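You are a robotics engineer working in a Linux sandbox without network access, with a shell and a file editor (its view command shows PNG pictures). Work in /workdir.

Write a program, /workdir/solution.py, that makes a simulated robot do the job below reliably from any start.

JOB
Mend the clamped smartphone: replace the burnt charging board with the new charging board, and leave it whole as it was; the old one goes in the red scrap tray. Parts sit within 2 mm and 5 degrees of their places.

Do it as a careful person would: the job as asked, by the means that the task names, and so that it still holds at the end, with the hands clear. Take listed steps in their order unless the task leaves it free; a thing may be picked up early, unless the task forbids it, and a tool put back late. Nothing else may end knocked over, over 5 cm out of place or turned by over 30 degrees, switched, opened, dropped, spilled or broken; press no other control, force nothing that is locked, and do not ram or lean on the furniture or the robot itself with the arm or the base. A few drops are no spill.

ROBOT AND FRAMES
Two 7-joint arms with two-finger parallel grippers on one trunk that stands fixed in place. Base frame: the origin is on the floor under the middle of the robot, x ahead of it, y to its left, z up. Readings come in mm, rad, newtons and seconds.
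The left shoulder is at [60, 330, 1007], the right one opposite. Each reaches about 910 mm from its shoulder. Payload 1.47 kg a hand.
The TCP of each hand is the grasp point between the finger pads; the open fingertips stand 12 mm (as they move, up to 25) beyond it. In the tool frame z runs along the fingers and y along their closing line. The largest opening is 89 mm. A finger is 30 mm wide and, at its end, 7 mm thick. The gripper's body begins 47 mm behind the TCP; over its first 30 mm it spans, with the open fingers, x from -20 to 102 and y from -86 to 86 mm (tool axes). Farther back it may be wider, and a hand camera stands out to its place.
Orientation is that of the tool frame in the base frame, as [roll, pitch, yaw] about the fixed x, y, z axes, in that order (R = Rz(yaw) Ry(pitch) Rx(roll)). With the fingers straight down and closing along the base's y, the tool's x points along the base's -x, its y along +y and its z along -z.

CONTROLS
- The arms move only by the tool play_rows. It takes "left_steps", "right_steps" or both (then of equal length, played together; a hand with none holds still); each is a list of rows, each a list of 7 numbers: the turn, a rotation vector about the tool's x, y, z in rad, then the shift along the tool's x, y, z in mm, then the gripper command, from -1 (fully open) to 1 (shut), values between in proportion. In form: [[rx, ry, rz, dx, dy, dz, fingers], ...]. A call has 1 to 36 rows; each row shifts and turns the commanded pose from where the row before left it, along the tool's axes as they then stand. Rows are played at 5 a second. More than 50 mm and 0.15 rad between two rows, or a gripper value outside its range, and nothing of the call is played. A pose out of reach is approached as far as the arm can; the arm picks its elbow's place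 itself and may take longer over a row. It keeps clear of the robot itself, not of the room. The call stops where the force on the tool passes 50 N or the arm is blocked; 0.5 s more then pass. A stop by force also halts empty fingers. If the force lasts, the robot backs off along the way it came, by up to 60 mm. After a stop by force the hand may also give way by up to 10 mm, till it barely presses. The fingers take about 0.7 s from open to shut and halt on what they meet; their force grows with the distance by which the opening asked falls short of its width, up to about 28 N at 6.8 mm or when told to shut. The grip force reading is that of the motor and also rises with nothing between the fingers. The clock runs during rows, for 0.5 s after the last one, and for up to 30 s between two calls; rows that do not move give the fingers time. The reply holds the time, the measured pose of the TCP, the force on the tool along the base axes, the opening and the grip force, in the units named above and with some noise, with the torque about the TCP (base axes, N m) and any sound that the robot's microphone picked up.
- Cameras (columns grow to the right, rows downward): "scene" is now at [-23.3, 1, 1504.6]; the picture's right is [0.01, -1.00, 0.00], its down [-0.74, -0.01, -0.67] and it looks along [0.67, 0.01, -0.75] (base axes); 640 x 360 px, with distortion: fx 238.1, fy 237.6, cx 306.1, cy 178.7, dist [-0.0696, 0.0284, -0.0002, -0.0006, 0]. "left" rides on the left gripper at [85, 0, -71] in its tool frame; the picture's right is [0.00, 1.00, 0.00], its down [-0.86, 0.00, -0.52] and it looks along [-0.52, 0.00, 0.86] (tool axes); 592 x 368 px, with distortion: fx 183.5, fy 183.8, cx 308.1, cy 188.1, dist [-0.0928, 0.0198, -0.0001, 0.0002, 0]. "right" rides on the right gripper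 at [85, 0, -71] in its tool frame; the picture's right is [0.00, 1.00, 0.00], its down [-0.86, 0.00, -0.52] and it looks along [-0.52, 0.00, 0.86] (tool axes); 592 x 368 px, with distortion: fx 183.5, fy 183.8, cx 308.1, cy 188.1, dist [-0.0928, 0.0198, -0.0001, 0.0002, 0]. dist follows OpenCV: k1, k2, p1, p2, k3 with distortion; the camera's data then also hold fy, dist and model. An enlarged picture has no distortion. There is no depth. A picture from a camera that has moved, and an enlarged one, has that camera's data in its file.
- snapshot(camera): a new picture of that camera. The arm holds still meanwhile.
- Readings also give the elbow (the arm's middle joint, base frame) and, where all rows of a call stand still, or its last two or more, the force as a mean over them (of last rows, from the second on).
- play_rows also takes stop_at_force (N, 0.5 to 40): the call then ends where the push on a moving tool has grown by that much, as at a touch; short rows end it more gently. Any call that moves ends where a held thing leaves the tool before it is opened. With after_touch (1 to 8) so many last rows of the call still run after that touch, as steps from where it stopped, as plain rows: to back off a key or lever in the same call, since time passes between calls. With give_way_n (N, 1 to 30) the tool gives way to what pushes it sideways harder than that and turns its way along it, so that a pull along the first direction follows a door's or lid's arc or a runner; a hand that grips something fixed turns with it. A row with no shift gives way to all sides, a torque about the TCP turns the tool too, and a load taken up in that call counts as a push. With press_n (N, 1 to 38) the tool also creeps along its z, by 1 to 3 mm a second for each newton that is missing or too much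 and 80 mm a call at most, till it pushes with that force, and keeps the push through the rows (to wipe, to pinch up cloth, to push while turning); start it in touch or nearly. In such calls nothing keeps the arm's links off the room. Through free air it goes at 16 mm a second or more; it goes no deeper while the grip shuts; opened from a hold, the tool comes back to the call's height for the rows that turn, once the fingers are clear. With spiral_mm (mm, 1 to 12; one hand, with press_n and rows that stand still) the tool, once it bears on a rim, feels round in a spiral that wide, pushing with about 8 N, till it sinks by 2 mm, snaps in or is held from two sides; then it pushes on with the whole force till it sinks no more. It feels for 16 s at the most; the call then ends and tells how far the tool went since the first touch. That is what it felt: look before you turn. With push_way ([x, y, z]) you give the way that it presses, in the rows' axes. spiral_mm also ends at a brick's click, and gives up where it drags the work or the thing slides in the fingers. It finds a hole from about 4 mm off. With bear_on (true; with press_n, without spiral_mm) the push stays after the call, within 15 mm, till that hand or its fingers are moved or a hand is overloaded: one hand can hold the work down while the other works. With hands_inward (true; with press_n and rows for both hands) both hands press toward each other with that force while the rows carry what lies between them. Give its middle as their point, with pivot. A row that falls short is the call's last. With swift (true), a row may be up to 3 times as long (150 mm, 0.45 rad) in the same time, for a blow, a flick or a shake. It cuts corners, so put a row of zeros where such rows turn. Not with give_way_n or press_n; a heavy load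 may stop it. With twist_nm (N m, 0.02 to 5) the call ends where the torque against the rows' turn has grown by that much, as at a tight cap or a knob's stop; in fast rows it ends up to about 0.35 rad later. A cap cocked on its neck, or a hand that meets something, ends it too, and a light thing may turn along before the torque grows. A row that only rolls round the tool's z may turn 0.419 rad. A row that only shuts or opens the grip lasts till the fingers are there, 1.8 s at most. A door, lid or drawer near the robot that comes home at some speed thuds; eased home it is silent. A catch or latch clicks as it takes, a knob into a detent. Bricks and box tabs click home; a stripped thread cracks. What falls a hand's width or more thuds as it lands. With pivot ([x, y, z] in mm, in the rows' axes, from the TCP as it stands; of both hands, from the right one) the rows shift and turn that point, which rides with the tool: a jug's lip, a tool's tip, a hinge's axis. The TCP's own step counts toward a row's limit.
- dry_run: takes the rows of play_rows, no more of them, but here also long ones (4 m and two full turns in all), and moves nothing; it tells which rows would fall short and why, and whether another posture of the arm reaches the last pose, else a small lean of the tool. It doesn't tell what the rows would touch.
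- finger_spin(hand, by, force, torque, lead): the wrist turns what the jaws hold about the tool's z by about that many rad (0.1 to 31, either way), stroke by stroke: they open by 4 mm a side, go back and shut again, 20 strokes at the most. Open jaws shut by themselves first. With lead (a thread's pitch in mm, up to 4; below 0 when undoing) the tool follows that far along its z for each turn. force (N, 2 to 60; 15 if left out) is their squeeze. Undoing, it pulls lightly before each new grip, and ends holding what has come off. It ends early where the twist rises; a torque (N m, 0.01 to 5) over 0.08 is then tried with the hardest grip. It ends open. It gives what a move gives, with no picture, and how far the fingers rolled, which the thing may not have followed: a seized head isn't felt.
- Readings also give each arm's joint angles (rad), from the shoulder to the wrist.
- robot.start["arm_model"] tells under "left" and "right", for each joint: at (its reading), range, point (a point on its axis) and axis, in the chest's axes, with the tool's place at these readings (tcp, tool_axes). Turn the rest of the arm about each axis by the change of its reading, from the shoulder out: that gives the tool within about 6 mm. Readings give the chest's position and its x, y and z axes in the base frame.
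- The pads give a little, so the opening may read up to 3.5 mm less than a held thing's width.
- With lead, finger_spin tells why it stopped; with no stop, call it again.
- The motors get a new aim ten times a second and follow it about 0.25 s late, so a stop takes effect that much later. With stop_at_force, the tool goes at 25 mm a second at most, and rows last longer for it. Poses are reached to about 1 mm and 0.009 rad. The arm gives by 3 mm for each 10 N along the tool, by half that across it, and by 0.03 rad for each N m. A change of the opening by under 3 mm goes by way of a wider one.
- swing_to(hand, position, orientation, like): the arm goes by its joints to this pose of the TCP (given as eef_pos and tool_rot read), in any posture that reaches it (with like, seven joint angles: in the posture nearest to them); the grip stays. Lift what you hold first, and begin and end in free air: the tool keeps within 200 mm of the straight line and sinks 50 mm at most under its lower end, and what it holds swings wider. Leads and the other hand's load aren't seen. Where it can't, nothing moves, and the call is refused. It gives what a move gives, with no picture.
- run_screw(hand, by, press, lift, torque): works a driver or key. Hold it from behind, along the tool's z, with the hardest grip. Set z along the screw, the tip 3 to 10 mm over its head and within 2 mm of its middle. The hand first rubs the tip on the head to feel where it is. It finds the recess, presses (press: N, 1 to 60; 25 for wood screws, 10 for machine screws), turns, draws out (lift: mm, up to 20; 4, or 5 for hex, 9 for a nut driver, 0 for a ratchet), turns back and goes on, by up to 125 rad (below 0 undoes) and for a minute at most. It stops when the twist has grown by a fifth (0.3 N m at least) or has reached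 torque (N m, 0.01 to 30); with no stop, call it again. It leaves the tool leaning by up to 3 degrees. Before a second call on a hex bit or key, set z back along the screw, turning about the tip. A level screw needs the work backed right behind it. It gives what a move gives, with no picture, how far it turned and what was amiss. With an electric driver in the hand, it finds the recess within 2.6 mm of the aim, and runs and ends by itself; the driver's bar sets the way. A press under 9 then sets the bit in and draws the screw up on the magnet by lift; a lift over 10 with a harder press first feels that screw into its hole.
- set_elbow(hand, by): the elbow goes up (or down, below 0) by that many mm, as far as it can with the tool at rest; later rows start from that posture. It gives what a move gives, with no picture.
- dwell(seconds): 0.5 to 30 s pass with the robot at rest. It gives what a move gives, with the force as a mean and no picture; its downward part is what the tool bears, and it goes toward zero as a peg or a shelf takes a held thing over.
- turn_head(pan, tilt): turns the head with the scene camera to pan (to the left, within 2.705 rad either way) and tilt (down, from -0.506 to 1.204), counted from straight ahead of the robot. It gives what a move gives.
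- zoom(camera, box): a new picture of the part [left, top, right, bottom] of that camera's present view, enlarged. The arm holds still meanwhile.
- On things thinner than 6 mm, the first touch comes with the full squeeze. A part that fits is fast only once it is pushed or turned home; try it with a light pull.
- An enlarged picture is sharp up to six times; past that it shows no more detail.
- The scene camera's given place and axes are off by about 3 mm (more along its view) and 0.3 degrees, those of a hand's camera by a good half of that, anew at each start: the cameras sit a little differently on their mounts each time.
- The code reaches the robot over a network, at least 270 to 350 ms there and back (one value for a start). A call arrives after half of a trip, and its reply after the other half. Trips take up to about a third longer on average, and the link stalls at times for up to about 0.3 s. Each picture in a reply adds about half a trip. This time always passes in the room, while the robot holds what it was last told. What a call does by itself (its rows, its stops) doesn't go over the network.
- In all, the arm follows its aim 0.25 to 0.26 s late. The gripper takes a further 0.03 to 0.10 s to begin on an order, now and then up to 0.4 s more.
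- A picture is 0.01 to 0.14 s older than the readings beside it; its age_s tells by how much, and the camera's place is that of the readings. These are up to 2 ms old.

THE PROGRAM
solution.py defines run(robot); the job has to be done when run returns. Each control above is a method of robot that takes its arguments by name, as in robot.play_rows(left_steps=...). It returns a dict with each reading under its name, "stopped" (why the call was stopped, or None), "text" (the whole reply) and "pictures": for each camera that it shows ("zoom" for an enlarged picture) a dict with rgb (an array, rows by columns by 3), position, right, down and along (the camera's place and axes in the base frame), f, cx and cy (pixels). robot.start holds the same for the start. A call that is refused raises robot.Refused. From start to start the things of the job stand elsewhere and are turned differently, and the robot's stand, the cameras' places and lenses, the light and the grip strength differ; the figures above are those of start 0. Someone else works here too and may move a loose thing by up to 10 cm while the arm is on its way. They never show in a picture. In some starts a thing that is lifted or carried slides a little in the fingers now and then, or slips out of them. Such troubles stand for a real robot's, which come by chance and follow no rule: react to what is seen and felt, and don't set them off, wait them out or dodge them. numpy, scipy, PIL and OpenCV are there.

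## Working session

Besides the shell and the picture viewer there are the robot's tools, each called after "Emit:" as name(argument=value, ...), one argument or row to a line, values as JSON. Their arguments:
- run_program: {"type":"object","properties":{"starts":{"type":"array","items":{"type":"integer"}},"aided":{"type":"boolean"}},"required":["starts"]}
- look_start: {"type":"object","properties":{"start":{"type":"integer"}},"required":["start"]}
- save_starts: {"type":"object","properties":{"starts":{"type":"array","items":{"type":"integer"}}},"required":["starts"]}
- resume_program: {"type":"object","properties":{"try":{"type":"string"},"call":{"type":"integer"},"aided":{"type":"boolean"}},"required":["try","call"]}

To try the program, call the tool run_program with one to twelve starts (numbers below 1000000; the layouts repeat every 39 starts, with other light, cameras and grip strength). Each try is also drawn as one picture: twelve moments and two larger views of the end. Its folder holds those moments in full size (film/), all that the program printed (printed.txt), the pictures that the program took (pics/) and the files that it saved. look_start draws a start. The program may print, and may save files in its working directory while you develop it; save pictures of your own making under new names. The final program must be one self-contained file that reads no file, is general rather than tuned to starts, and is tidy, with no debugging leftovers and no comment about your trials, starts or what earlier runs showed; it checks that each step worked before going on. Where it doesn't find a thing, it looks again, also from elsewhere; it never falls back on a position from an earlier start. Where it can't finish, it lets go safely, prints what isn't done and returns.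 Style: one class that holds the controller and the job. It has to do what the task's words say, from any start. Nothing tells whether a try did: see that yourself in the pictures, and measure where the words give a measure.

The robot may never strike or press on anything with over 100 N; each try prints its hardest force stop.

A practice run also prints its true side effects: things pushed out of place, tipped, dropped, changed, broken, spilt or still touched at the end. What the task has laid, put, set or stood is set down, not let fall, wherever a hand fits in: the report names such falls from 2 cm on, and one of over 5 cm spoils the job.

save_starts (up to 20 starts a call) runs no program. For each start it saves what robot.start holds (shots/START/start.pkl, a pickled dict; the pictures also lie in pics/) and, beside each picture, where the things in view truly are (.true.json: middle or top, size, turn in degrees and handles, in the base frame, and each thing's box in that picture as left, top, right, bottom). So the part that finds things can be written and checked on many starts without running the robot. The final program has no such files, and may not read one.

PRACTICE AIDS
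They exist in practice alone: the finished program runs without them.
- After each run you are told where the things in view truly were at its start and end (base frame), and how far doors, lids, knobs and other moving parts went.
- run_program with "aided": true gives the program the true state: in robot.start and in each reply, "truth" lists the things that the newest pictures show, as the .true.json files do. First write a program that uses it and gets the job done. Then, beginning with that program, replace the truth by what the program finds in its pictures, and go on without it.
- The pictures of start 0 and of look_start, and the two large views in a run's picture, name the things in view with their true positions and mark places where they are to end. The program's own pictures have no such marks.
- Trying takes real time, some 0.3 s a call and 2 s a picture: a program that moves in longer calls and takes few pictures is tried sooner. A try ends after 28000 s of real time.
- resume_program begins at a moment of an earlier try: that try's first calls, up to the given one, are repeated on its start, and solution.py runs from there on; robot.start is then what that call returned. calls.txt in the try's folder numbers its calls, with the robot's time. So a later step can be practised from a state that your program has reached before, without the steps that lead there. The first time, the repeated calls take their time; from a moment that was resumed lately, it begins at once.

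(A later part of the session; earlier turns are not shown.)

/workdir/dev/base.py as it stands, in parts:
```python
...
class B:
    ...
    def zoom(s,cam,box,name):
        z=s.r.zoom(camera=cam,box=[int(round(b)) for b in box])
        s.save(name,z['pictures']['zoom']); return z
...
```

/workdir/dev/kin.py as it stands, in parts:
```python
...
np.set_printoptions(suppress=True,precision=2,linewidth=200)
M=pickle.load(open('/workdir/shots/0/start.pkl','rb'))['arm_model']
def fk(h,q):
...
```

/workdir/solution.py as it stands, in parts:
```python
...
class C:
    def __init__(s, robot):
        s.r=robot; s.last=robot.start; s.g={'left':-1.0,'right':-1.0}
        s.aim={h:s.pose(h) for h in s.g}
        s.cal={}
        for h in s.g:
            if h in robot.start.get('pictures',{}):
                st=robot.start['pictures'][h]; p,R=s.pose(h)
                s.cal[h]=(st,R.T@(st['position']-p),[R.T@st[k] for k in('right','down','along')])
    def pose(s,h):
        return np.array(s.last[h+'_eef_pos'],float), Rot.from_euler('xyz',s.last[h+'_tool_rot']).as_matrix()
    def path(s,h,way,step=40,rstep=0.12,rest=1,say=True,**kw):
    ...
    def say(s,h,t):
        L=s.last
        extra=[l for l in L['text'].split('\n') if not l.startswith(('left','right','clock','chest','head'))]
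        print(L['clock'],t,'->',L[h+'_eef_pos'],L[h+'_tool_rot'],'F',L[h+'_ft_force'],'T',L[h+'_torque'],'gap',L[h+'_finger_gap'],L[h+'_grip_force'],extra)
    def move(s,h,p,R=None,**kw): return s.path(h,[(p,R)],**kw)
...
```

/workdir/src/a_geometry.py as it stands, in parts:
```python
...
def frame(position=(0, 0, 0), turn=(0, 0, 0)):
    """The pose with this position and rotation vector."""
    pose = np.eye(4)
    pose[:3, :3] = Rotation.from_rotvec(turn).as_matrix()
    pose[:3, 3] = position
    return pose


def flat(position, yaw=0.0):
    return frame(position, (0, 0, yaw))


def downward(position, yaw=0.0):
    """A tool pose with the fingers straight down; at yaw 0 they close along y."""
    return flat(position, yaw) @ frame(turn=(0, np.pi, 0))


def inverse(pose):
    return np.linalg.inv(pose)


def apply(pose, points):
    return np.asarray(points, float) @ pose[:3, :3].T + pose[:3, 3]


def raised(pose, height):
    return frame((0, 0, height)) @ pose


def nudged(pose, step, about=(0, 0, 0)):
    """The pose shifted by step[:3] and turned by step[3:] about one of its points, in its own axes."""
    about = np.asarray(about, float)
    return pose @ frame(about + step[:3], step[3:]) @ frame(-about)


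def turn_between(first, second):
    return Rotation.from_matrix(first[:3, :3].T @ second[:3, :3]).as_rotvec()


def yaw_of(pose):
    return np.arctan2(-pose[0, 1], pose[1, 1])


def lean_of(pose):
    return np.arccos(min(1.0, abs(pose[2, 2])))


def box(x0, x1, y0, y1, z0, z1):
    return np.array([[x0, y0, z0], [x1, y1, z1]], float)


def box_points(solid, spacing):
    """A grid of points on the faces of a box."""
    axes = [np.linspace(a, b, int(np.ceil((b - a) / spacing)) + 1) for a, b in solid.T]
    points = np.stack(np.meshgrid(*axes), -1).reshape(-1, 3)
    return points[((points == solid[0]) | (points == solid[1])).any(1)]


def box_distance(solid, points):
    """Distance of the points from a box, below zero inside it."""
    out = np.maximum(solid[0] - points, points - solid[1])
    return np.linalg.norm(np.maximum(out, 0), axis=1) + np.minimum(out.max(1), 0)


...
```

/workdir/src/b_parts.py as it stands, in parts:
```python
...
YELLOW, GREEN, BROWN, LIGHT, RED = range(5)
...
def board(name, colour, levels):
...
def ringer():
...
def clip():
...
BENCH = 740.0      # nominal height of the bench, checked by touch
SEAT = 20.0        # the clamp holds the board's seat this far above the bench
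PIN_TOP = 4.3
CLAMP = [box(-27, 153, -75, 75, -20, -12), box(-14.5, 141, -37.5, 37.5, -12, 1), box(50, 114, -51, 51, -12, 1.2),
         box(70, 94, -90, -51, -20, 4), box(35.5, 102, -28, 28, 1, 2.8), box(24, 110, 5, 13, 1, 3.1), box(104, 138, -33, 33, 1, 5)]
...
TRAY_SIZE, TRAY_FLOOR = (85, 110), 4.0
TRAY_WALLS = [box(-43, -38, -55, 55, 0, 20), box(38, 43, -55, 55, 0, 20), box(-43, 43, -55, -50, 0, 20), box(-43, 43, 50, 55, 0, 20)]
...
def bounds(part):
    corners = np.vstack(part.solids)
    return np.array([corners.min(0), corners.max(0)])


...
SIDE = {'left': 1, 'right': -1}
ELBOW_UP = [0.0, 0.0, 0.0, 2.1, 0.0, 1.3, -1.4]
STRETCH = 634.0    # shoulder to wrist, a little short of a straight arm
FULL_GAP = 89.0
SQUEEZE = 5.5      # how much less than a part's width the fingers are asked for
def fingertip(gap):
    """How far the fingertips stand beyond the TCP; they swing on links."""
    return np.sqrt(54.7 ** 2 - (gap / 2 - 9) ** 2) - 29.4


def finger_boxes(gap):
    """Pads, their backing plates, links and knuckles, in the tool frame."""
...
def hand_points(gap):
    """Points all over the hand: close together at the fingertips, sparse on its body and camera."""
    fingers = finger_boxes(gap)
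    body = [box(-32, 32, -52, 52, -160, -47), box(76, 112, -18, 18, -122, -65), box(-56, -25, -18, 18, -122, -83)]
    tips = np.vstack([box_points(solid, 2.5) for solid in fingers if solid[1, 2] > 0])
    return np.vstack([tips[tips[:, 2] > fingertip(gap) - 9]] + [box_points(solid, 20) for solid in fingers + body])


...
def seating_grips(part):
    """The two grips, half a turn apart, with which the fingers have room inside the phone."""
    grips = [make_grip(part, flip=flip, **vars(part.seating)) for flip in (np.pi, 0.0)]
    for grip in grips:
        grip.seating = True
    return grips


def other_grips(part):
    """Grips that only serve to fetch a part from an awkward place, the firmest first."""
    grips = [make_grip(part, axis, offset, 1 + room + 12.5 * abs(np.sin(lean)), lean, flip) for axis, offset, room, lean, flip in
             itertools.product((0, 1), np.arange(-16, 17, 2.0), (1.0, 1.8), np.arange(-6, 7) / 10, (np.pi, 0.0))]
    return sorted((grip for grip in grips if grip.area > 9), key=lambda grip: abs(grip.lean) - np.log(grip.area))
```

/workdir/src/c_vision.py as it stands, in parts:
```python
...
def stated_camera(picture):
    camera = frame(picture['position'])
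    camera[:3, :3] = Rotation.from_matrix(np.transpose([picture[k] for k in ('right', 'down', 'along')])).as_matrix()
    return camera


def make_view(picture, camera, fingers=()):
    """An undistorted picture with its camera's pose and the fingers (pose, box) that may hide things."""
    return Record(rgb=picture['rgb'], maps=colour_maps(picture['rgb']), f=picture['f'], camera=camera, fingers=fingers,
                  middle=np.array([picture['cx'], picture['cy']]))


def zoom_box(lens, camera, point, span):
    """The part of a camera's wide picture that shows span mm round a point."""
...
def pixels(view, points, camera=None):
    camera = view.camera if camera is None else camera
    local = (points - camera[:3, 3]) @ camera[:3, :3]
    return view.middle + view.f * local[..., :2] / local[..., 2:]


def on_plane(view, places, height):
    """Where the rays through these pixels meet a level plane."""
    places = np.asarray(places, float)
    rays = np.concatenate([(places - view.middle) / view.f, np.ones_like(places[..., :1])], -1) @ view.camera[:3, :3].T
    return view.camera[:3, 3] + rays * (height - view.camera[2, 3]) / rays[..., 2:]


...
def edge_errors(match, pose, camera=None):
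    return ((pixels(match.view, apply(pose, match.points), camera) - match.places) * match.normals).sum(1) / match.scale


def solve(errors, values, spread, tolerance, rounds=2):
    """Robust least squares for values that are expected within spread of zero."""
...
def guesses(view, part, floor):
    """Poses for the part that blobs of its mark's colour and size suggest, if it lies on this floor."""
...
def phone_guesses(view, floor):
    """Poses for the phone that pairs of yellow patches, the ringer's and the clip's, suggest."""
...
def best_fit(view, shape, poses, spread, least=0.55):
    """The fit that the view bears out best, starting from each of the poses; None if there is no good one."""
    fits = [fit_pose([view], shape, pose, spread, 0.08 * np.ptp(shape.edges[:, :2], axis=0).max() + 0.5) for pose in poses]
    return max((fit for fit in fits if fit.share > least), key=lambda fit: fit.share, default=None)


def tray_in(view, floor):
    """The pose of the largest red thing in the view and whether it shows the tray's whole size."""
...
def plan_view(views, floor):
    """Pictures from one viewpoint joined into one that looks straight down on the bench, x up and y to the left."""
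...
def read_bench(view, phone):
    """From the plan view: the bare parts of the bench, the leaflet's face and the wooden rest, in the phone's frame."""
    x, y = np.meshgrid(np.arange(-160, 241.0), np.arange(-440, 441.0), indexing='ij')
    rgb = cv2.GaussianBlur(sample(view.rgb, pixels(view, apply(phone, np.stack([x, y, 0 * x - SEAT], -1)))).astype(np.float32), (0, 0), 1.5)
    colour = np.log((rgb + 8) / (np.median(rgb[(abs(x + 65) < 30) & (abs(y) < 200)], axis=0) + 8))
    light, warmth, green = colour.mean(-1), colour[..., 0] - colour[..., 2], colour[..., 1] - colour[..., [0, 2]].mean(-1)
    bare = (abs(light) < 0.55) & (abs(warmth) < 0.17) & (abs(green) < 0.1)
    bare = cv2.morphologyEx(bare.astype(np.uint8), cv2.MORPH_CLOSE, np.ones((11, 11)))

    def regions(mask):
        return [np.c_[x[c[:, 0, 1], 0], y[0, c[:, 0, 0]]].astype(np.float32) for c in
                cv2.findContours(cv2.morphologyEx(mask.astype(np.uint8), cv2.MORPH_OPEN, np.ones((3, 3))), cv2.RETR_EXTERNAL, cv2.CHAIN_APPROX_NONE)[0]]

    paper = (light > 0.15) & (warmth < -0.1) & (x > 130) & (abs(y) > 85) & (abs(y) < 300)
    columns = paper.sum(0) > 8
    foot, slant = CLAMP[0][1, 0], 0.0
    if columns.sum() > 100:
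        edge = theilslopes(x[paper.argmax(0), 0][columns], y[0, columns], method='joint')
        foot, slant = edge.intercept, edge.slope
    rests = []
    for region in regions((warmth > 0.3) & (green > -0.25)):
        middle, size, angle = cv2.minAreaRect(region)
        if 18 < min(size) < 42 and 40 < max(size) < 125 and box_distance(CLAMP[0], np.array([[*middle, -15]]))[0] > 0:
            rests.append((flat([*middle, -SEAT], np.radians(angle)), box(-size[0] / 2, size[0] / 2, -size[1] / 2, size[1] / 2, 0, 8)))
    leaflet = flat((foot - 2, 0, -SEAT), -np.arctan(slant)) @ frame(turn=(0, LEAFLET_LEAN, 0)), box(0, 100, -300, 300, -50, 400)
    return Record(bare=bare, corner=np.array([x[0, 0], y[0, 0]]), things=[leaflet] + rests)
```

View /workdir/m.png

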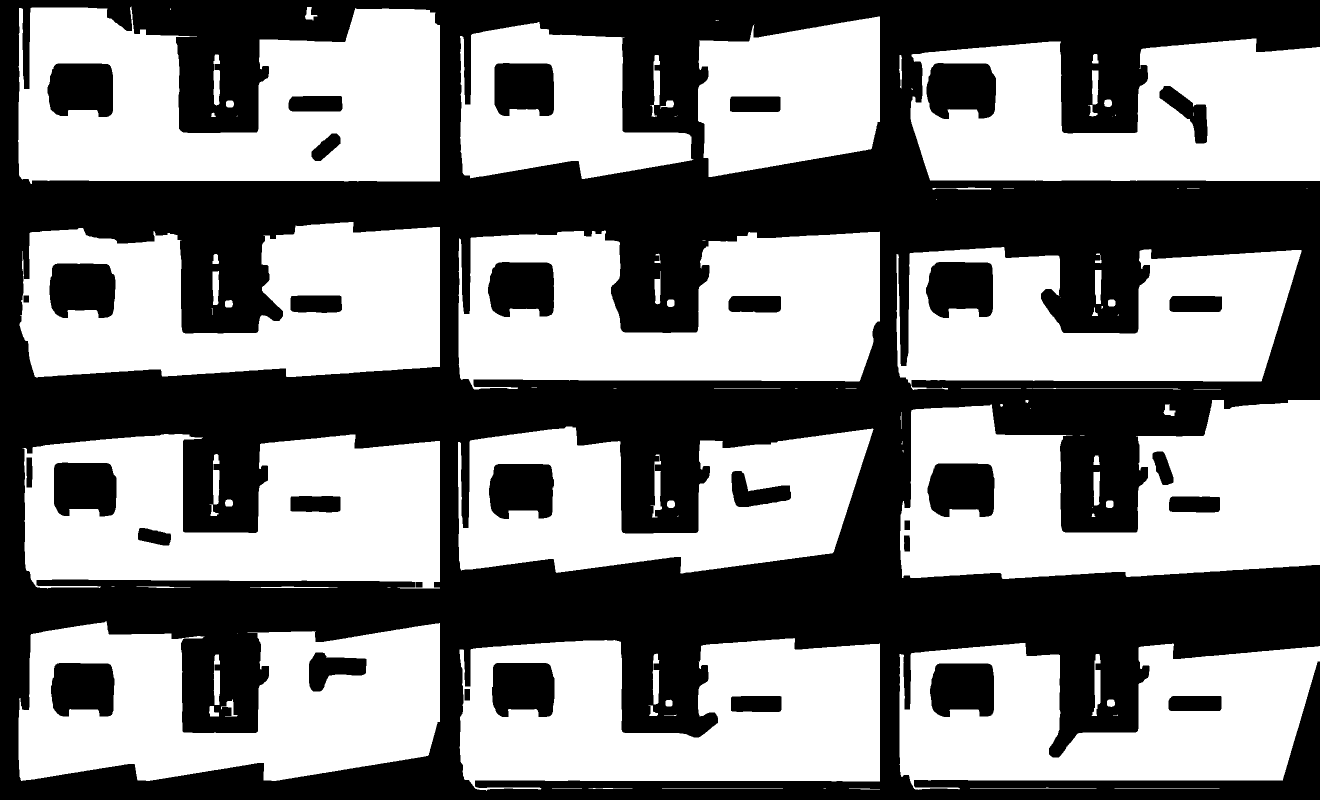

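```bash
cd /workdir && python - <<'E'
s=open('/workdir/src/c_vision.py').read()
s=s.replace("""    return Record(bare=bare, corner=np.array([x[0, 0], y[0, 0]]), things=[leaflet] + rests)""",
"""    front = x[np.argmax(bare[:, abs(y[0]) < 250].mean(1) > 0.6), 0]
    return Record(bare=bare, corner=np.array([x[0, 0], y[0, 0]]), front=front, back=foot, things=[leaflet] + rests)""")
open('/workdir/src/c_vision.py','w').write(s)
E
cat > src/d_job.py <<'E'
# ---------------------------------------------------------------- the controller and the job

CARRY = 15.0       # loads and fingertips travel this far above the seat
HOVER = 20.0       # the last look before a grip is taken from this far above it
ATTEMPTS = 12
ANYWHERE = [8, 8, 8, 0.25, 0.25, 0.25]
LEVEL = [8, 8, 8, 0.01, 0.01, 0.25]


class PhoneRepair:
    """Drives the arms and does the job. A step that goes wrong raises RuntimeError and is tried anew."""

    def __init__(self, robot):
        self.robot = robot
        self.reading = start = robot.start
        self.lens = start['pictures']
        self.aim = {hand: self.tool(hand) for hand in SIDE}
        self.asked = {hand: self.gap(hand) for hand in SIDE}
        self.mount = {hand: inverse(self.tool(hand)) @ stated_camera(self.lens[hand]) for hand in SIDE}
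        self.shoulder = {hand: np.add(start['chest position'], start['arm_model'][hand]['point'][0]) for hand in SIDE}
        self.ringer, self.clip = ringer(), clip()
        self.old = board('burnt board', BROWN, (0.1, 0.14, 0.18, 0.24))
        self.new = board('new board', GREEN, (0.05, 0.1))
        self.parts = [self.ringer, self.clip, self.old, self.new]
        self.patches = Record(edges=np.vstack([self.ringer.edges, self.clip.edges]), solids=[], centre=np.array([10, -5, 6.0]))
        self.floor = BENCH
        self.scene_error = np.eye(4)
        self.phone = self.tray = self.bench = self.fitter = None
        self.at_work = None    # the one hand that is over the bench
        self.held = None
        self.blocked = []      # places on the bench where something unseen was in the way
        self.snapped = False

    # ------------------------------------------------------------ moving

    def tool(self, hand):
        pose = frame(self.reading[hand + '_eef_pos'])
        pose[:3, :3] = Rotation.from_euler('xyz', self.reading[hand + '_tool_rot']).as_matrix()
        return pose

    def gap(self, hand):
        return self.reading[hand + '_finger_gap']

    def play(self, hand, steps, **options):
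        fingers = float(np.clip(1 - 2 * self.asked[hand] / FULL_GAP, -1, 1))
        rows = [[*map(float, step), fingers] for step in steps]
        for first in range(0, len(rows), 36):
            self.reading = self.robot.play_rows(**{hand + '_steps': rows[first:first + 36]}, **options)
            self.snapped |= 'snap' in self.reading['text']
            if self.reading['stopped']:
                return self.reading['stopped']
        return None

    def set_fingers(self, hand, gap):
        if abs(gap - self.asked[hand]) > 0.1:
            self.asked[hand] = gap
            if self.play(hand, np.zeros((4, 6))):
                self.aim[hand] = self.tool(hand)

    def glide(self, hand, *poses, pace=40.0, touch=None):
        """Move straight through the poses. With touch (N), stop at a contact and tell whether there was one."""
        steps, start = [], self.aim[hand]
        for pose in poses:
            turn, shift = turn_between(start, pose), pose[:3, 3] - start[:3, 3]
            count = int(max(1, np.ceil(np.linalg.norm(shift) / pace), np.ceil(np.linalg.norm(turn) / 0.14)))
            steps += [[*turn / count, *shift / count @ (start @ frame(turn=turn * k / count))[:3, :3]] for k in range(count)]
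            start = pose
        stopped = self.play(hand, steps + [np.zeros(6)] * 2, **({'stop_at_force': touch} if touch else {}))
        now, end = self.tool(hand), poses[-1]
        if stopped and 'as was asked' in stopped:
            way = shift / np.linalg.norm(shift)
            self.aim[hand] = frame(way * min(0, (now - end)[:3, 3] @ way)) @ end
            return True
        if stopped or np.linalg.norm((now - end)[:3, 3]) > 6 or np.linalg.norm(turn_between(now, end)) > 0.06:
            self.aim[hand] = now
            raise RuntimeError(f'the {hand} hand did not arrive: {stopped or "out of reach"}')
        self.aim[hand] = end
        return False

    def stretch(self, hand, pose):
        """How far the wrist is from the shoulder; it lies behind the tool and off its axis."""
        arm = apply(pose, (0, 0, -247)) - self.shoulder[hand]
        across = arm - pose[:3, 2] * (arm @ pose[:3, 2])
        return np.linalg.norm(arm - 76 * across / np.linalg.norm(across))

    def heading(self, hand, pose):
        """The tool's yaw, counted within the single turn that the wrist allows, and how near it is to an end."""
        way = pose[:2, 3] - self.shoulder[hand][:2]
        bearing = np.arctan2(way[1], way[0])
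        roll = SIDE[hand] * (yaw_of(pose) - bearing) % (2 * np.pi)
        return bearing + SIDE[hand] * roll, min(roll, 2 * np.pi - roll)

    def reaches(self, hand, pose):
        return max(self.stretch(hand, raised(pose, up)) for up in (0, 40)) < STRETCH and self.heading(hand, pose)[1] > 0.25

    def within_reach(self, hand, pose):
        way = np.append(self.shoulder[hand][:2] - pose[:2, 3], 0)
        return frame(way / np.linalg.norm(way) * 1.1 * max(0, self.stretch(hand, pose) - STRETCH)) @ pose

    def lowest(self, hand, pose):
        """The height of the lowest point of the hand and its load."""
        points = hand_points(round(self.gap(hand)))
        if self.held:
            points = np.vstack([points, apply(self.held.pose, box_points(bounds(self.held.part), 100))])
        return apply(pose, points)[:, 2].min()

    def aloft(self, hand, pose):
        return raised(pose, max(0, self.floor + SEAT + CARRY - self.lowest(hand, pose)))

    def lane(self, hand, pose):
        """The nearest place where the hand can turn freely, clear of the leaflet and the bench's end."""
        place = apply(inverse(self.phone), pose[:3, 3])
        shift = apply(self.phone, np.minimum(place, (self.bench.back - 135, 200, np.inf))) - pose[:3, 3]
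        return self.within_reach(hand, frame(shift) @ pose)

    def travel(self, hand, target):
        """Rise, go to the target or to the place above it at carrying height, and turn on the way."""
        if self.at_work != hand:
            self.park()
            self.at_work = hand
            self.glide(hand, self.gateway(hand))
        start, target = self.aloft(hand, self.aim[hand]), self.aloft(hand, target)
        if start[2, 3] > self.aim[hand][2, 3] + 1:
            self.glide(hand, start, pace=12)
        swing = self.heading(hand, target)[0] - self.heading(hand, start)[0]
        poses = []
        if abs(swing) > 0.15 or np.linalg.norm(turn_between(start, target)) > 0.15:
            first, last = self.lane(hand, start), self.lane(hand, target)
            lean = turn_between(first, flat((0, 0, 0), -swing) @ last)
            for share in np.linspace(0, 1, 2 + int(abs(swing) / 0.55)):
                pose = flat((0, 0, 0), share * swing) @ first @ frame(turn=share * lean)
                pose[:3, 3] = first[:3, 3] + share * (last - first)[:3, 3]
                poses.append(self.aloft(hand, self.within_reach(hand, pose)))
        self.glide(hand, *poses, target, pace=30 if self.held else 45)

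    def gateway(self, hand):
        """Where a hand passes, high up, between its parking place and the bench."""
        return downward((500, self.phone[1, 3] + 100 * SIDE[hand], 1010), SIDE[hand] * np.pi / 2)

    def parking(self, hand):
        return downward((380, 380 * SIDE[hand], 1050), SIDE[hand] * np.pi / 2)

    def park(self):
        if self.at_work:
            hand = self.at_work
            self.travel(hand, self.gateway(hand))
            self.glide(hand, self.parking(hand))
            self.at_work = None

    def clear_view(self):
        """Bring both arms into the elbow-up posture and out of the scene camera's way."""
        for hand, side in SIDE.items():
            pose = downward((440, 240 * side, 1030), side * np.pi / 2)
            try:
                self.reading = self.robot.swing_to(hand=hand, position=pose[:3, 3].tolist(), like=ELBOW_UP,
                                                   orientation=Rotation.from_matrix(pose[:3, :3]).as_euler('xyz').tolist())
                self.aim[hand] = self.tool(hand)
            except self.robot.Refused as refusal:
                print(f'The {hand} arm keeps its posture: {refusal}')
            self.glide(hand, self.parking(hand))

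    def ease(self, hand, target, points, tolerance, touch=None):
        """Come down on the target; hop and correct the aim until these points of the tool are within the tolerance
        (sideways, up and down). Gives the correction, or None after a touch."""
        correction = np.zeros(6)
        for attempt in range(7):
            aim = nudged(target, correction)
            if attempt:
                self.glide(hand, raised(aim, 2.5))
            if self.glide(hand, aim, pace=2 if touch else 8, touch=touch):
                return None
            now = self.tool(hand)
            miss = apply(now, points) - apply(target, points)
            if np.linalg.norm(miss[:, :2], axis=1).max() < tolerance[0] * (1 + attempt / 8) and abs(miss[:, 2]).max() < tolerance[1]:
                break
            correction -= 0.6 * np.r_[apply(inverse(target), now[:3, 3]), turn_between(target, now)]
        return correction

    # ------------------------------------------------------------ looking

    def look(self, hand, point, span):
        """An enlarged picture from the hand's camera that shows span mm round a point."""
        tool = self.tool(hand)
        camera = tool @ self.mount[hand]
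        picture = self.robot.zoom(camera=hand, box=zoom_box(self.lens[hand], camera, point, span))['pictures']['zoom']
        margin = np.array([[-0.7], [0.7]])
        return make_view(picture, camera, [(tool, solid + margin) for solid in finger_boxes(self.gap(hand))])

    def look_at(self, hand, part, pose, extra=0.0):
        return self.look(hand, apply(pose, part.centre), 1.15 * np.ptp(bounds(part), axis=0).max() + extra)

    def look_from_above(self, hand, point, height, span):
        self.travel(hand, self.lane(hand, downward(point + (-45, 0, height), SIDE[hand] * np.pi / 2)))
        return self.look(hand, point, span)

    def survey(self):
        """A plan view of the bench from the scene camera."""
        self.park()
        lens, views = self.lens['scene'], []
        for point in itertools.product((570, 790), (-400, -90, 220), [self.floor]):
            picture = self.robot.zoom(camera='scene', box=zoom_box(lens, stated_camera(lens), point, 0))['pictures']['zoom']
            views.append(make_view(picture, self.scene_error @ stated_camera(picture)))
        return plan_view(views, self.floor)

    def on_bench(self, pose):
        return self.bench.front < apply(inverse(self.phone), pose[:3, 3])[0] < self.bench.back

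    def hints(self, view, part):
        """Where the view suggests that the part is, the likeliest place first."""
        poses = [pose for pose in guesses(view, part, self.floor + 4) if self.on_bench(pose)]
        fits = [fit_pose([view], part, pose, LEVEL, 3.0) for pose in poses]
        places = []
        for fit in sorted(fits, key=lambda fit: -fit.share):
            if all(np.linalg.norm(apply(fit.pose, part.mark.middle) - apply(other, part.mark.middle)) > 15 for other in places):
                places.append(fit.pose)
        return places[:3]

    def find_workplace(self):
        """Find the phone, the tray and the new board, then measure the bench's height and both hand cameras."""
        for _ in range(3):
            view = self.survey()
            fits = [best_fit(view, self.patches, [pose], [5, 5, 0.1, 0.001, 0.001, 0.2]) for pose in phone_guesses(view, self.floor)]
            if any(fits):
                break
            self.look_elsewhere()
        else:
            raise RuntimeError('the phone is nowhere to be seen')
        self.phone = rough = min((fit.pose for fit in fits if fit), key=lambda pose: pose[0, 3])
        self.bench = read_bench(view, self.phone)
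        self.tray = tray_in(view, self.floor)[0]
        self.new.pose = next(iter(self.hints(view, self.new)), None)
        self.fitter, helper = sorted(SIDE, key=lambda hand: self.stretch(hand, downward(apply(self.phone, (20, -5, 25)))))
        self.feel_bench(helper)
        self.calibrate(helper)
        self.calibrate(self.fitter)
        self.scene_error = frame((*(self.phone - rough)[:2, 3], 0)) @ self.scene_error
        self.ringer.pose = self.clip.pose = self.old.pose = self.phone

    def look_elsewhere(self):
        """Turn the head a little further towards the middle of the bench."""
        pan, tilt = self.reading['head pan, tilt']
        self.reading = self.robot.turn_head(pan=pan - 0.15 * np.sign(pan + 0.1), tilt=tilt)
        self.lens = dict(self.lens, scene=self.robot.snapshot(camera='scene')['pictures']['scene'])

    def feel_bench(self, hand):
        """Touch a bare place with the fingertips to learn the bench's true height."""
        poses = (downward(spot + (0, 0, fingertip(20)), SIDE[hand] * np.pi / 2) for spot in self.spots((-65, 100 * SIDE[hand])))
        pose = next((pose for pose in poses if self.reaches(hand, pose) and self.is_bare(pose, box(-30, 30, -35, 35, 0, 0))), None)
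        if pose is not None:
            self.travel(hand, pose)
            self.set_fingers(hand, 20)
            if self.glide(hand, raised(pose, 6), pace=8, touch=3) or self.glide(hand, raised(pose, -10), pace=1.5, touch=3):
                self.floor = self.lowest(hand, self.tool(hand)) + 0.15
                self.phone = flat((*self.phone[:2, 3], self.floor + SEAT), yaw_of(self.phone))
            self.glide(hand, raised(pose, 45))

    def calibrate(self, hand):
        """Look at the ringer and the clip from all round; solve for the camera's place on the hand and the phone's pose."""
        def errors(values):
            phone = nudged(self.phone, values[:6], self.patches.centre)
            return np.concatenate([edge_errors(match, phone, nudged(match.view.camera, values[6:])) for match in matches])

        matches, middle = [], apply(self.phone, self.patches.centre)
        for quarters, height in ((1, 120), (0.05, 55), (1, 55), (2, 55), (2.9, 55), (2, 110), (1.5, 80), (0.5, 80)):
            if len(matches) == 6:
                break
            self.travel(hand, self.within_reach(hand, downward(middle + (0, 0, height), SIDE[hand] * quarters * np.pi / 2)))
            self.set_fingers(hand, 80)
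            view = self.look(hand, middle, 62 if matches else 85)
            fit = best_fit(view, self.patches, phone_guesses(view, self.floor), LEVEL, 0.7)
            if fit:
                matches += fit.matches
                middle = middle if len(matches) > 1 else np.append(apply(fit.pose, self.patches.centre)[:2], middle[2])
        if len(matches) < 4:
            raise RuntimeError(f'the {hand} camera does not show the ringer and the clip')
        values = np.zeros(12)
        for tolerance in (30, 1, 0.3):
            values = solve(errors, values, np.array([20, 20, 0.01, 1e-4, 1e-4, 0.2, 4, 4, 4, 0.005, 0.005, 0.005]), tolerance, 3)
        if np.median(abs(errors(values))) > 0.35:
            raise RuntimeError(f'the pictures of the {hand} camera do not agree')
        self.phone, self.mount[hand] = nudged(self.phone, values[:6], self.patches.centre), nudged(self.mount[hand], values[6:])

    def hand_for(self, part, wanted):
        """The wanted hand if the part is within its reach, else the nearer one."""
        above = downward(apply(part.pose, part.solids[0].mean(0)) + (0, 0, 25))
        return wanted if self.stretch(wanted, above) < STRETCH else min(SIDE, key=lambda hand: self.stretch(hand, above))

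    def places_to_try(self, part, wanted):
        """Where the part was last; then what a look round from high above that place suggests; then the scene camera."""
        if part.pose is not None:
            last, hand = part.pose, self.hand_for(part, wanted)
            yield last
            yield from self.hints(self.look_from_above(hand, apply(last, part.centre), 190, 290), part)
        yield from self.hints(self.survey(), part)

    def find(self, part, wanted):
        """Look for the part until a close picture shows it. Gives the hand that took the picture, and the picture."""
        for pose in self.places_to_try(part, wanted):
            hand = self.hand_for(Record(pose=pose, solids=part.solids), wanted)
            view = self.look_from_above(hand, apply(pose, part.centre), 85, np.ptp(bounds(part), axis=0).max() + 45)
            fit = best_fit(view, part, [pose], ANYWHERE, 0.7) or best_fit(view, part, guesses(view, part, self.floor + 8), ANYWHERE)
            if fit and self.on_bench(fit.pose):
                part.pose = self.at_rest(part, fit.pose, [view], 4.0)
                return hand, view
        raise RuntimeError(f'the {part.name} is not to be seen')

    def at_rest(self, part, pose, views, doubt):
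        """A part that seems to lie level on the bench or on its seat does so: fit it again at just that height."""
        centre = apply(pose, part.centre)
        for base in (self.floor - bounds(part)[0, 2], self.floor + SEAT):
            if abs(centre[2] - part.centre[2] - base) < doubt and lean_of(pose) < (0.2 if part.snaps else 0.045):
                place = on_plane(views[-1], pixels(views[-1], centre), base + part.centre[2])
                fit = fit_pose(views[-1:], part, flat(place, yaw_of(pose)) @ frame(-part.centre), [2, 2, 0.01, 1e-4, 1e-4, 0.1], 1.0)
                if fit.share > 0.55:
                    return fit.pose
        return pose

    def misfit(self, part, pose):
        """How far the part's holes are from their pins."""
        return np.linalg.norm(apply(pose, part.holes) - apply(self.phone, part.holes), axis=1).max()

    # ------------------------------------------------------------ planning

    def is_clear(self, part, tool, gaps, room):
        """Whether the hand, at these openings, keeps this much room from everything but the part."""
        points = np.vstack([apply(tool, hand_points(round(gap))) for gap in gaps])
        things = [(self.phone, solid) for solid in CLAMP] + [(self.phone @ pose, solid) for pose, solid in self.bench.things]
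        things += [(other.pose, solid) for other in self.parts if other is not part and other.pose is not None for solid in other.solids]
        things += [(self.tray, solid) for solid in TRAY_WALLS if self.tray is not None]
        return points[:, 2].min() > self.floor + min(room, 0.2) and all(
            box_distance(solid, apply(inverse(pose), points)).min() > room for pose, solid in things)

    def plan_grip(self, hand, part, goal, shunned):
        """The best grip that the hand reaches and has room for, if possible one that also serves at the goal."""
        def feasible(grip):
            tool = part.pose @ grip.tool
            own = apply(grip.tool, hand_points(round(grip.width)))
            return (self.reaches(hand, tool) and not any(np.allclose(grip.tool, other, atol=0.3) for other in shunned)
                    and all(box_distance(solid, own).min() > 0.4 for solid in part.solids[1:])
                    and (grip.seating and self.misfit(part, part.pose) < 1.5
                         or self.is_clear(part, tool, (grip.width, grip.opening), 0.7)))

        usual = sorted(seating_grips(part), key=lambda grip: (
            goal == 'seat' and not self.reaches(hand, self.phone @ grip.tool), -self.heading(hand, part.pose @ grip.tool)[1]))
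        return next(filter(feasible, usual), None) or next(filter(feasible, other_grips(part)), None)

    def spots(self, near):
        """Points of the bench, the nearest to a place in the phone's frame first."""
        grid = np.array(list(itertools.product(np.arange(self.bench.front + 45, 20, 8), np.arange(-260, 221, 8), [-SEAT])))
        return apply(self.phone, grid[np.argsort(np.linalg.norm((grid[:, :2] - near) * (2, 1), axis=1))])

    def is_bare(self, pose, area, part=None):
        """Whether the bench is free under a box."""
        points = apply(pose, box_points(area * (1, 1, 0), 5))
        cells = np.round(apply(inverse(self.phone), points)[:, :2] - self.bench.corner).astype(int)
        taken = [(other.pose, bounds(other)) for other in self.parts if other is not part and other.pose is not None] + self.blocked
        return self.bench.bare[tuple(np.clip(cells, 0, np.array(self.bench.bare.shape) - 1).T)].all() and all(
            box_distance(solid, apply(inverse(where), points)).min() > 10 for where, solid in taken)

    # ------------------------------------------------------------ handling

    def pick(self, part, goal, shunned):
        """Find the part, grip it, lift it and see how it lies in the hand."""
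        hand, first = self.find(part, self.hand_at(goal))
        for _ in range(3):
            grip = self.plan_grip(hand, part, goal, shunned)
            if grip is None:
                shunned.clear()
                raise RuntimeError(f'there is no room to grip the {part.name}')
            planned = part.pose
            self.set_fingers(hand, grip.opening)
            self.travel(hand, planned @ raised(grip.tool, HOVER))
            if self.aim[hand][2, 3] > (planned @ raised(grip.tool, HOVER))[2, 3] + 3:
                self.glide(hand, planned @ raised(grip.tool, HOVER), pace=5, touch=4)
            views = [first, self.look_at(hand, part, planned, 12)]
            fit = fit_pose(views, part, planned, ANYWHERE, 2.5)
            if fit.share < 0.4:
                raise RuntimeError(f'the {part.name} is no longer where it was')
            part.pose = self.at_rest(part, fit.pose, views, 1.8)
            if np.linalg.norm(apply(part.pose, grip.tool[:3, 3]) - apply(planned, grip.tool[:3, 3])) < 3:
                break
        target, tips = part.pose @ grip.tool, [(0, 0, fingertip(grip.width))]
        self.glide(hand, part.pose @ raised(grip.tool, 7), pace=5, touch=4)
        self.ease(hand, target, tips, (0.8, 0.45), touch=3)
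        if apply(inverse(target), self.tool(hand)[:3, 3])[2] < -1.0:
            shunned.append(grip.tool)
            raise RuntimeError(f'the fingers met something beside the {part.name}')
        self.held = Record(part=part, hand=hand, grip=grip, pose=self.centred(part, grip, inverse(self.tool(hand)) @ part.pose))
        self.set_fingers(hand, grip.width - SQUEEZE)
        self.check_hold()
        self.glide(hand, part.pose @ raised(inverse(part.pose) @ self.aim[hand], 8), pace=2)
        self.check_hold()

    @staticmethod
    def centred(part, grip, pose):
        """The part's pose in the hand once the closing pads have squared it and pushed it to the middle."""
        across = pose[:3, grip.axis] * np.sign(pose[1, grip.axis])
        middle = apply(pose, part.solids[0].mean(0))
        return frame(middle * (1, 0, 1), np.cross(across, (0, 1, 0))) @ frame(-middle) @ pose

    def check_hold(self):
        """Raise unless the fingers are as far apart as the held part is wide."""
        held = self.held
        held.part.pose = self.tool(held.hand) @ held.pose
        if not -3.2 < self.gap(held.hand) - held.grip.width < 1.5:
            raise RuntimeError(f'the {held.part.name} is not properly between the fingers')

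    def look_in_hand(self):
        """Measure how the held part lies in the hand; it may have slid across the pads or turned between them."""
        held = self.held
        self.check_hold()
        tool = self.tool(held.hand)
        view = self.look_at(held.hand, held.part, tool @ held.pose, 6)
        order = [0, 1, 2, 3, 4, 5] if held.grip.axis else [1, 0, 2, 4, 3, 5]
        fit = fit_pose([view], held.part, tool @ held.pose, np.array([2, 0.5, 0.03, 0.004, 0.004, 0.02])[order], 2.0)
        if fit.share < 0.7:
            fit = max(fit, fit_pose([view], held.part, tool @ held.pose, np.array([4, 0.5, 2, 0.02, 0.2, 0.02])[order], 4.0),
                      key=lambda each: each.share)
        if fit.share < 0.55:
            raise RuntimeError(f'the {held.part.name} has shifted in the fingers')
        held.pose = inverse(tool) @ fit.pose

    def carry(self, pose):
        """Take the held part to the place above this pose."""
        self.travel(self.held.hand, pose @ inverse(self.held.pose))
        self.check_hold()

    def let_go(self):
        held, self.held = self.held, None
        self.set_fingers(held.hand, max(held.grip.opening, self.gap(held.hand) + 4))
        self.glide(held.hand, raised(self.aim[held.hand], HOVER), pace=7)

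    def lower(self, pose):
        """Lower the held part to this pose until it is borne, and let go of it there."""
        held = self.held
        target = pose @ inverse(held.pose)
        if not self.glide(held.hand, raised(target, 4), pace=5, touch=3):
            self.glide(held.hand, raised(target, -3), pace=1.5, touch=2.5)
        self.check_hold()
        if (self.tool(held.hand) - target)[2, 3] > 6:
            self.blocked.append((pose, bounds(held.part)))
            raise RuntimeError(f'something is under the {held.part.name}')
        held.part.pose = pose
        self.let_go()

    def set_aside(self, taker):
        """Lay the held part on a bare place of the bench from which the taker can pick it up."""
        part, hand = self.held.part, self.held.hand
        area = bounds(part) + np.array([[-14], [14]])
        near = (-62, -10 + 45 * SIDE[taker] * (1 if part.snaps else -1))
        for spot, yaw in itertools.product(self.spots(near), (0, np.pi, np.pi / 2, -np.pi / 2)):
            pose = flat(spot, yaw_of(self.phone) + yaw) @ frame(-np.append(part.centre[:2], bounds(part)[0, 2]))
            if (self.reaches(hand, pose @ inverse(self.held.pose)) and self.is_bare(pose, area, part)
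                    and any(self.reaches(taker, pose @ grip.tool) for grip in seating_grips(part))):
                self.carry(pose)
                self.lower(pose)
                return
        raise RuntimeError(f'there is no free place for the {part.name}')

    def scrap(self):
        """Lay the held part in the tray, looking on the way for where that now stands."""
        part, hand = self.held.part, self.held.hand
        for _ in range(4):
            pose = self.place_in_tray()
            self.carry(pose)
            tray, whole = tray_in(self.look(hand, self.tray[:3, 3], 500), self.floor)
            if tray is None:
                self.tray = None
                raise RuntimeError('the tray is no longer where it was')
            self.tray = tray
            if whole and np.all(abs(apply(inverse(tray) @ pose, box_points(bounds(part), 100))[:, :2]) < np.array(TRAY_SIZE) / 2 - 12):
                self.lower(pose)
                return
        raise RuntimeError('the tray is not properly in sight')

    def place_in_tray(self):
        """A pose in the tray that the hand reaches, with the hand well away from the bench's end."""
        held, options = self.held, []
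        for x, y, yaw in itertools.product((0, -10, 10), (0, -5, 5), (0, np.pi)):
            pose = self.tray @ flat((x, y, TRAY_FLOOR), yaw)
            tool = pose @ inverse(held.pose)
            if self.reaches(held.hand, tool) and self.is_clear(held.part, tool, [held.grip.opening], 4):
                options.append((apply(tool, hand_points(10))[:, 1].max() + 2 * np.hypot(x, y), pose))
        if not options:
            raise RuntimeError(f'the {held.hand} hand cannot lay the {held.part.name} in the tray this way')
        return min(options, key=lambda option: option[0])[1]

    def seat(self):
        """Set the held part on its pins, push it home and let go."""
        held = self.held
        part, hand = held.part, held.hand
        self.carry(self.phone)
        travel_on_pins = PIN_TOP - bounds(part)[0, 2]
        for attempt in range(5):
            self.look_in_hand()
            target = self.phone @ inverse(held.pose)
            if not (self.reaches(hand, target) and self.is_clear(part, target, (held.grip.width, held.grip.opening), -0.3)):
                raise RuntimeError(f'the {part.name} lies badly in the fingers')
            correction = self.ease(hand, raised(target, travel_on_pins + 1.3), apply(held.pose, part.holes), (0.35, 1.0), touch=2.5)
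            self.snapped = False
            if correction is not None:
                aim = nudged(target, correction)
                self.glide(hand, raised(aim, -1.3), pace=1, touch=3)
                if part.snaps and not self.snapped and (self.tool(hand) - target)[2, 3] < 2:
                    self.glide(hand, raised(aim, -3), pace=0.7, touch=7)
            self.check_hold()
            if self.snapped or (self.tool(hand) - target)[2, 3] < 1.2:
                part.pose = self.phone
                self.let_go()
                return
            self.glide(hand, raised(target, travel_on_pins + 5), pace=4)
        raise RuntimeError(f'the {part.name} does not go onto its pins')

    def check_seated(self, part):
        covers = [(self.phone, other.solids[0]) for other in (self.clip, self.ringer)
                  if not part.snaps and self.misfit(other, other.pose) < 1]
        fit = fit_pose([self.look_at(self.fitter, part, self.phone, 10)], part, self.phone, [3, 3, 0.01, 1e-3, 1e-3, 0.1], 2.0, covers)
        if fit.share < 0.55 or self.misfit(part, fit.pose) > 1.3:
            raise RuntimeError(f'the {part.name} does not sit in its place')

    def check_scrapped(self):
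        hand = self.at_work
        view = self.look_from_above(hand, self.tray[:3, 3], 130, 190)
        tray, whole = tray_in(view, self.floor)
        fit = best_fit(view, self.old, [self.old.pose, *guesses(view, self.old, self.floor + TRAY_FLOOR)], ANYWHERE, 0.45)
        if not (fit and whole and np.all(abs(apply(inverse(tray), fit.pose[:3, 3])) < (*np.divide(TRAY_SIZE, 2), 18))):
            raise RuntimeError('the burnt board is not to be seen in the tray')
        self.old.pose = fit.pose

    def hand_at(self, goal):
        return min(SIDE, key=lambda hand: self.stretch(hand, downward(self.tray[:3, 3]))) if goal == 'tray' else self.fitter

    def recover(self):
        """After a setback: lay down what is still held, else open the fingers, and rise."""
        held = self.held
        if held and self.gap(held.hand) > held.grip.width - 3.2:
            self.set_aside(held.hand)
        elif held:
            held.part.pose = self.tool(held.hand) @ held.pose
            self.let_go()

    def bring(self, part, goal):
        """Take a part to its goal ('bench', 'tray' or 'seat'), by way of the bench if the hand or grip has to change."""
        shunned = []
        for _ in range(ATTEMPTS):
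            try:
                self.recover()
                if goal == 'tray' and self.tray is None:
                    self.tray = tray_in(self.survey(), self.floor)[0]
                    if self.tray is None:
                        self.look_elsewhere()
                        continue
                self.pick(part, goal, shunned)
                taker = self.hand_at(goal)
                if goal == 'bench':
                    self.set_aside(taker)
                    return
                if self.held.hand != taker or not self.held.grip.seating:
                    self.set_aside(taker)
                elif goal == 'tray':
                    self.scrap()
                    self.check_scrapped()
                    return
                else:
                    self.seat()
                    self.check_seated(part)
                    return
            except (RuntimeError, self.robot.Refused) as setback:
                print(f'Setback: {setback}')
        raise RuntimeError(f'no success with the {part.name}')

    # ------------------------------------------------------------ the job

    def run(self):
        steps = [('take the ringer out', self.ringer, 'bench'), ('take the flex clip out', self.clip, 'bench'),
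                 ('put the burnt board in the scrap tray', self.old, 'tray'), ('fit the new board', self.new, 'seat'),
                 ('refit the flex clip', self.clip, 'seat'), ('refit the ringer', self.ringer, 'seat')]
        try:
            self.clear_view()
            self.find_workplace()
            while steps:
                self.bring(*steps[0][1:])
                print('Done:', steps.pop(0)[0])
        except (RuntimeError, self.robot.Refused) as failure:
            print(f'Stopping: {failure}. Not done: {", ".join(step[0] for step in steps)}.')
        self.finish()

    def finish(self):
        """Lay down whatever is still held and take the hands away."""
        for _ in range(3):
            try:
                self.recover()
                self.park()
                return
            except (RuntimeError, self.robot.Refused) as setback:
                print(f'Setback while taking the hands away: {setback}')


def run(robot):
    PhoneRepair(robot).run()
E
cat > dev/hook.py <<'E'


# ---- development logging
np.set_printoptions(suppress=True, precision=2, linewidth=250)
def _p(T): return f'{T[:3,3]} y{np.degrees(yaw_of(T)):.1f} l{np.degrees(lean_of(T)):.1f}'
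_NAMES = {'ringer': 'black ringer module', 'flex clip': 'steel flex clip', 'new board': 'new charging board', 'burnt board': 'burnt charging board'}
_truth = {}
class _Spy:
    def __init__(s, r): s.r = r; s.start = r.start; s.Refused = r.Refused; s.n = 0; s.job = None
    def __getattr__(s, name):
        def call(**kw):
            s.n += 1; out = getattr(s.r, name)(**kw)
            for t in out.get('truth', []) or []: _truth[t['name']] = t
            extra = [l[:110] for l in out['text'].split('\n') if l.startswith(('heard', 'stopped', 'row')) or 'short' in l]
            if extra and name != 'zoom': print(f'   #{s.n} t{out.get("clock")}', extra)
            if name == 'zoom' and kw['camera'] != 'scene':
                import pickle; j = s.job; h = kw['camera']
                pickle.dump(dict(out['pictures']['zoom'], rgb=None, tool=j.tool(h), mount=j.mount[h], gap=j.gap(h), hand=h, phone=j.phone, held=j.held and (j.held.part.name, j.held.pose)), open(f'v{s.n:03d}.pkl', 'wb'))
            return out
        return call
def _tr(part):
    t = _truth.get(_NAMES[part.name]); return t and (t['centre'], t['yaw'], t['tilt'])
_fit = fit_pose
_log = []
def fit_pose(views, shape, guess, spread, reach=3.0, covers=()):
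    f = _fit(views, shape, guess, spread, reach, covers); _log.append(round(float(f.share), 2)); return f
def _wrap(name, show):
    inner = getattr(PhoneRepair, name)
    def outer(self, *a, **k):
        before = self.held and self.held.pose.copy(); n0 = len(_log)
        try: r = inner(self, *a, **k)
        except RuntimeError as e:
            print(f'#{self.robot.n} {name} raised', _log[n0:][-8:], self.at_work and (_p(self.tool(self.at_work)), self.gap(self.at_work))); raise
        print(f'#{self.robot.n} t{self.reading["clock"]} {name}', show(self, a, r, before), _log[n0:][-8:] or ''); return r
    setattr(PhoneRepair, name, outer)
def _mid(p): return apply(p.pose, bounds(p).mean(0))
_wrap('feel_bench', lambda s, a, r, b: s.floor)
_wrap('calibrate', lambda s, a, r, b: (a, _p(s.phone), s.mount[a[0]][:3, 3]))
_wrap('find', lambda s, a, r, b: (a[0].name, r[0], _p(a[0].pose), _mid(a[0]), _tr(a[0])))
_wrap('plan_grip', lambda s, a, r, b: r and (r.seating, r.axis, r.lean, round(r.area), _p(a[1].pose @ r.tool), round(s.stretch(a[0], a[1].pose @ r.tool))))
_wrap('pick', lambda s, a, r, b: (s.gap(s.held.hand), 'off', apply(s.held.grip.tool @ s.held.pose, a[0].centre) - a[0].centre, s.reading[s.held.hand + '_joint angles']))
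_wrap('at_rest', lambda s, a, r, b: (_p(a[1]), '->', _p(r)))
_wrap('ease', lambda s, a, r, b: (r if r is None else r[:3], 'miss', (apply(s.tool(a[0]), a[2]) - apply(a[1], a[2])).ravel()))
_wrap('look_in_hand', lambda s, a, r, b: ('moved', apply(inverse(b) @ s.held.pose, s.held.part.centre) - s.held.part.centre, np.degrees(turn_between(b, s.held.pose)), apply(s.tool(s.held.hand) @ s.held.pose, bounds(s.held.part).mean(0)), _tr(s.held.part)))
_wrap('check_seated', lambda s, a, r, b: _tr(a[0]))
_wrap('check_scrapped', lambda s, a, r, b: (_p(s.tray), _p(s.old.pose), _tr(s.old)))
_lg = PhoneRepair.let_go
def _let_go(s):
    h = s.held; print('   let go at', _p(inverse(s.phone) @ s.tool(h.hand) @ h.pose), 'F', s.reading[h.hand + '_ft_force'], 'gap', s.gap(h.hand), 'snap', s.snapped); _lg(s)
PhoneRepair.let_go = _let_go
def run(robot):
    spy = _Spy(robot); spy.job = job = PhoneRepair(spy)
    try: job.run()
    finally:
        for _ in range(12): print(' ' * 200)
E
cat > dev/build.sh <<'E'
#!/bin/bash
cd /workdir; cat src/a_geometry.py src/b_parts.py src/c_vision.py src/d_job.py > solution.py
[ "$1" = final ] || cat dev/hook.py >> solution.py
python -c "import solution" && python -m pyflakes solution.py 2>/dev/null | head; wc -l solution.py
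E
chmod +x dev/build.sh; dev/build.sh
```

```text
1093 solution.py
```

Emit:
run_program(
  starts=[0],
  aided=true,
)

```text
start 0: the program ran to its end; ended at 368 s after 190 calls; force stops 0; side effects: none; picture: runs/014_start0/film.png
truly, at the start (base frame, mm): new charging board middle [566.0, -270.0, 743.0], turned 131.0 degrees; steel flex clip middle [632.0, -51.0, 764.0], turned -90.0 degrees; black ringer module middle [629.0, -79.0, 764.0], turned -90.0 degrees; burnt charging board middle [620.0, -60.0, 763.0], turned -90.0 degrees; scrap top [670.0, 210.0, 744.0], turned -90.0 degrees; red scrap tray middle [670.0, 210.0, 750.0], turned -90.0 degrees; board rest middle [650.0, -250.0, 744.0], turned -90.0 degrees; battery drawer middle [689.0, 492.0, 1017.0], slid to -0.0 (shut 0.0, open 115.0); sim tray drawer middle [689.0, 492.0, 955.0], slid to 0.0 (shut 0.0, open 115.0)
truly, at the end (base frame, mm): new charging board middle [620.0, -59.0, 763.0], turned -90.0 degrees; steel flex clip middle [632.0, -51.0, 764.0], turned -90.0 degrees; black ringer module middle [629.0, -79.0, 764.0], turned -90.0 degrees; burnt charging board middle [670.0, 208.0, 747.0], turned -90.0 degrees; scrap top [670.0, 210.0, 744.0], turned -90.0 degrees; battery drawer middle [689.0, 492.0, 1017.0], slid to -0.0 (shut 0.0, open 115.0); sim tray drawer middle [689.0, 492.0, 955.0], slid to 0.0 (shut 0.0, open 115.0); lens drawer middle [689.0, 492.0, 893.0], slid to 0.0 (shut 0.0, open 115.0); motor drawer middle [689.0, 592.0, 955.0], slid to -0.0 (shut 0.0, open 115.0); shield drawer middle [689.0, 592.0, 893.0], slid to -0.0 (shut 0.0, open 115.0); board rest middle [650.0, -250.0, 744.0], turned -90.0 degrees; white lead middle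 [610.0, -596.0, 742.0]
truly, parts that move: battery drawer slides from 0 (shut) to 115 (open) mm: -0 at the start, -0 to -0 on the way, -0 at the end; sim tray drawer slides from 0 (shut) to 115 (open) mm: 0 at the start, 0 to 0 on the way, 0 at the end; lens drawer slides from 0 (shut) to 115 (open) mm: 0 at the start, 0 to 0 on the way, 0 at the end; motor drawer slides from 0 (shut) to 115 (open) mm: -0 at the start, -0 to -0 on the way, -0 at the end; shield drawer slides from 0 (shut) to 115 (open) mm: -0 at the start, -0 to -0 on the way, -0 at the end; top spares cabinet drawer slides from 0 (shut) to 445 (open) mm: 0 at the start, 0 to 0 on the way, 0 at the end
188 t361.9 check_seated ([629.0, -79.0, 764.0], -90.0, 0) [0.95]
Done: refit the ringer
```

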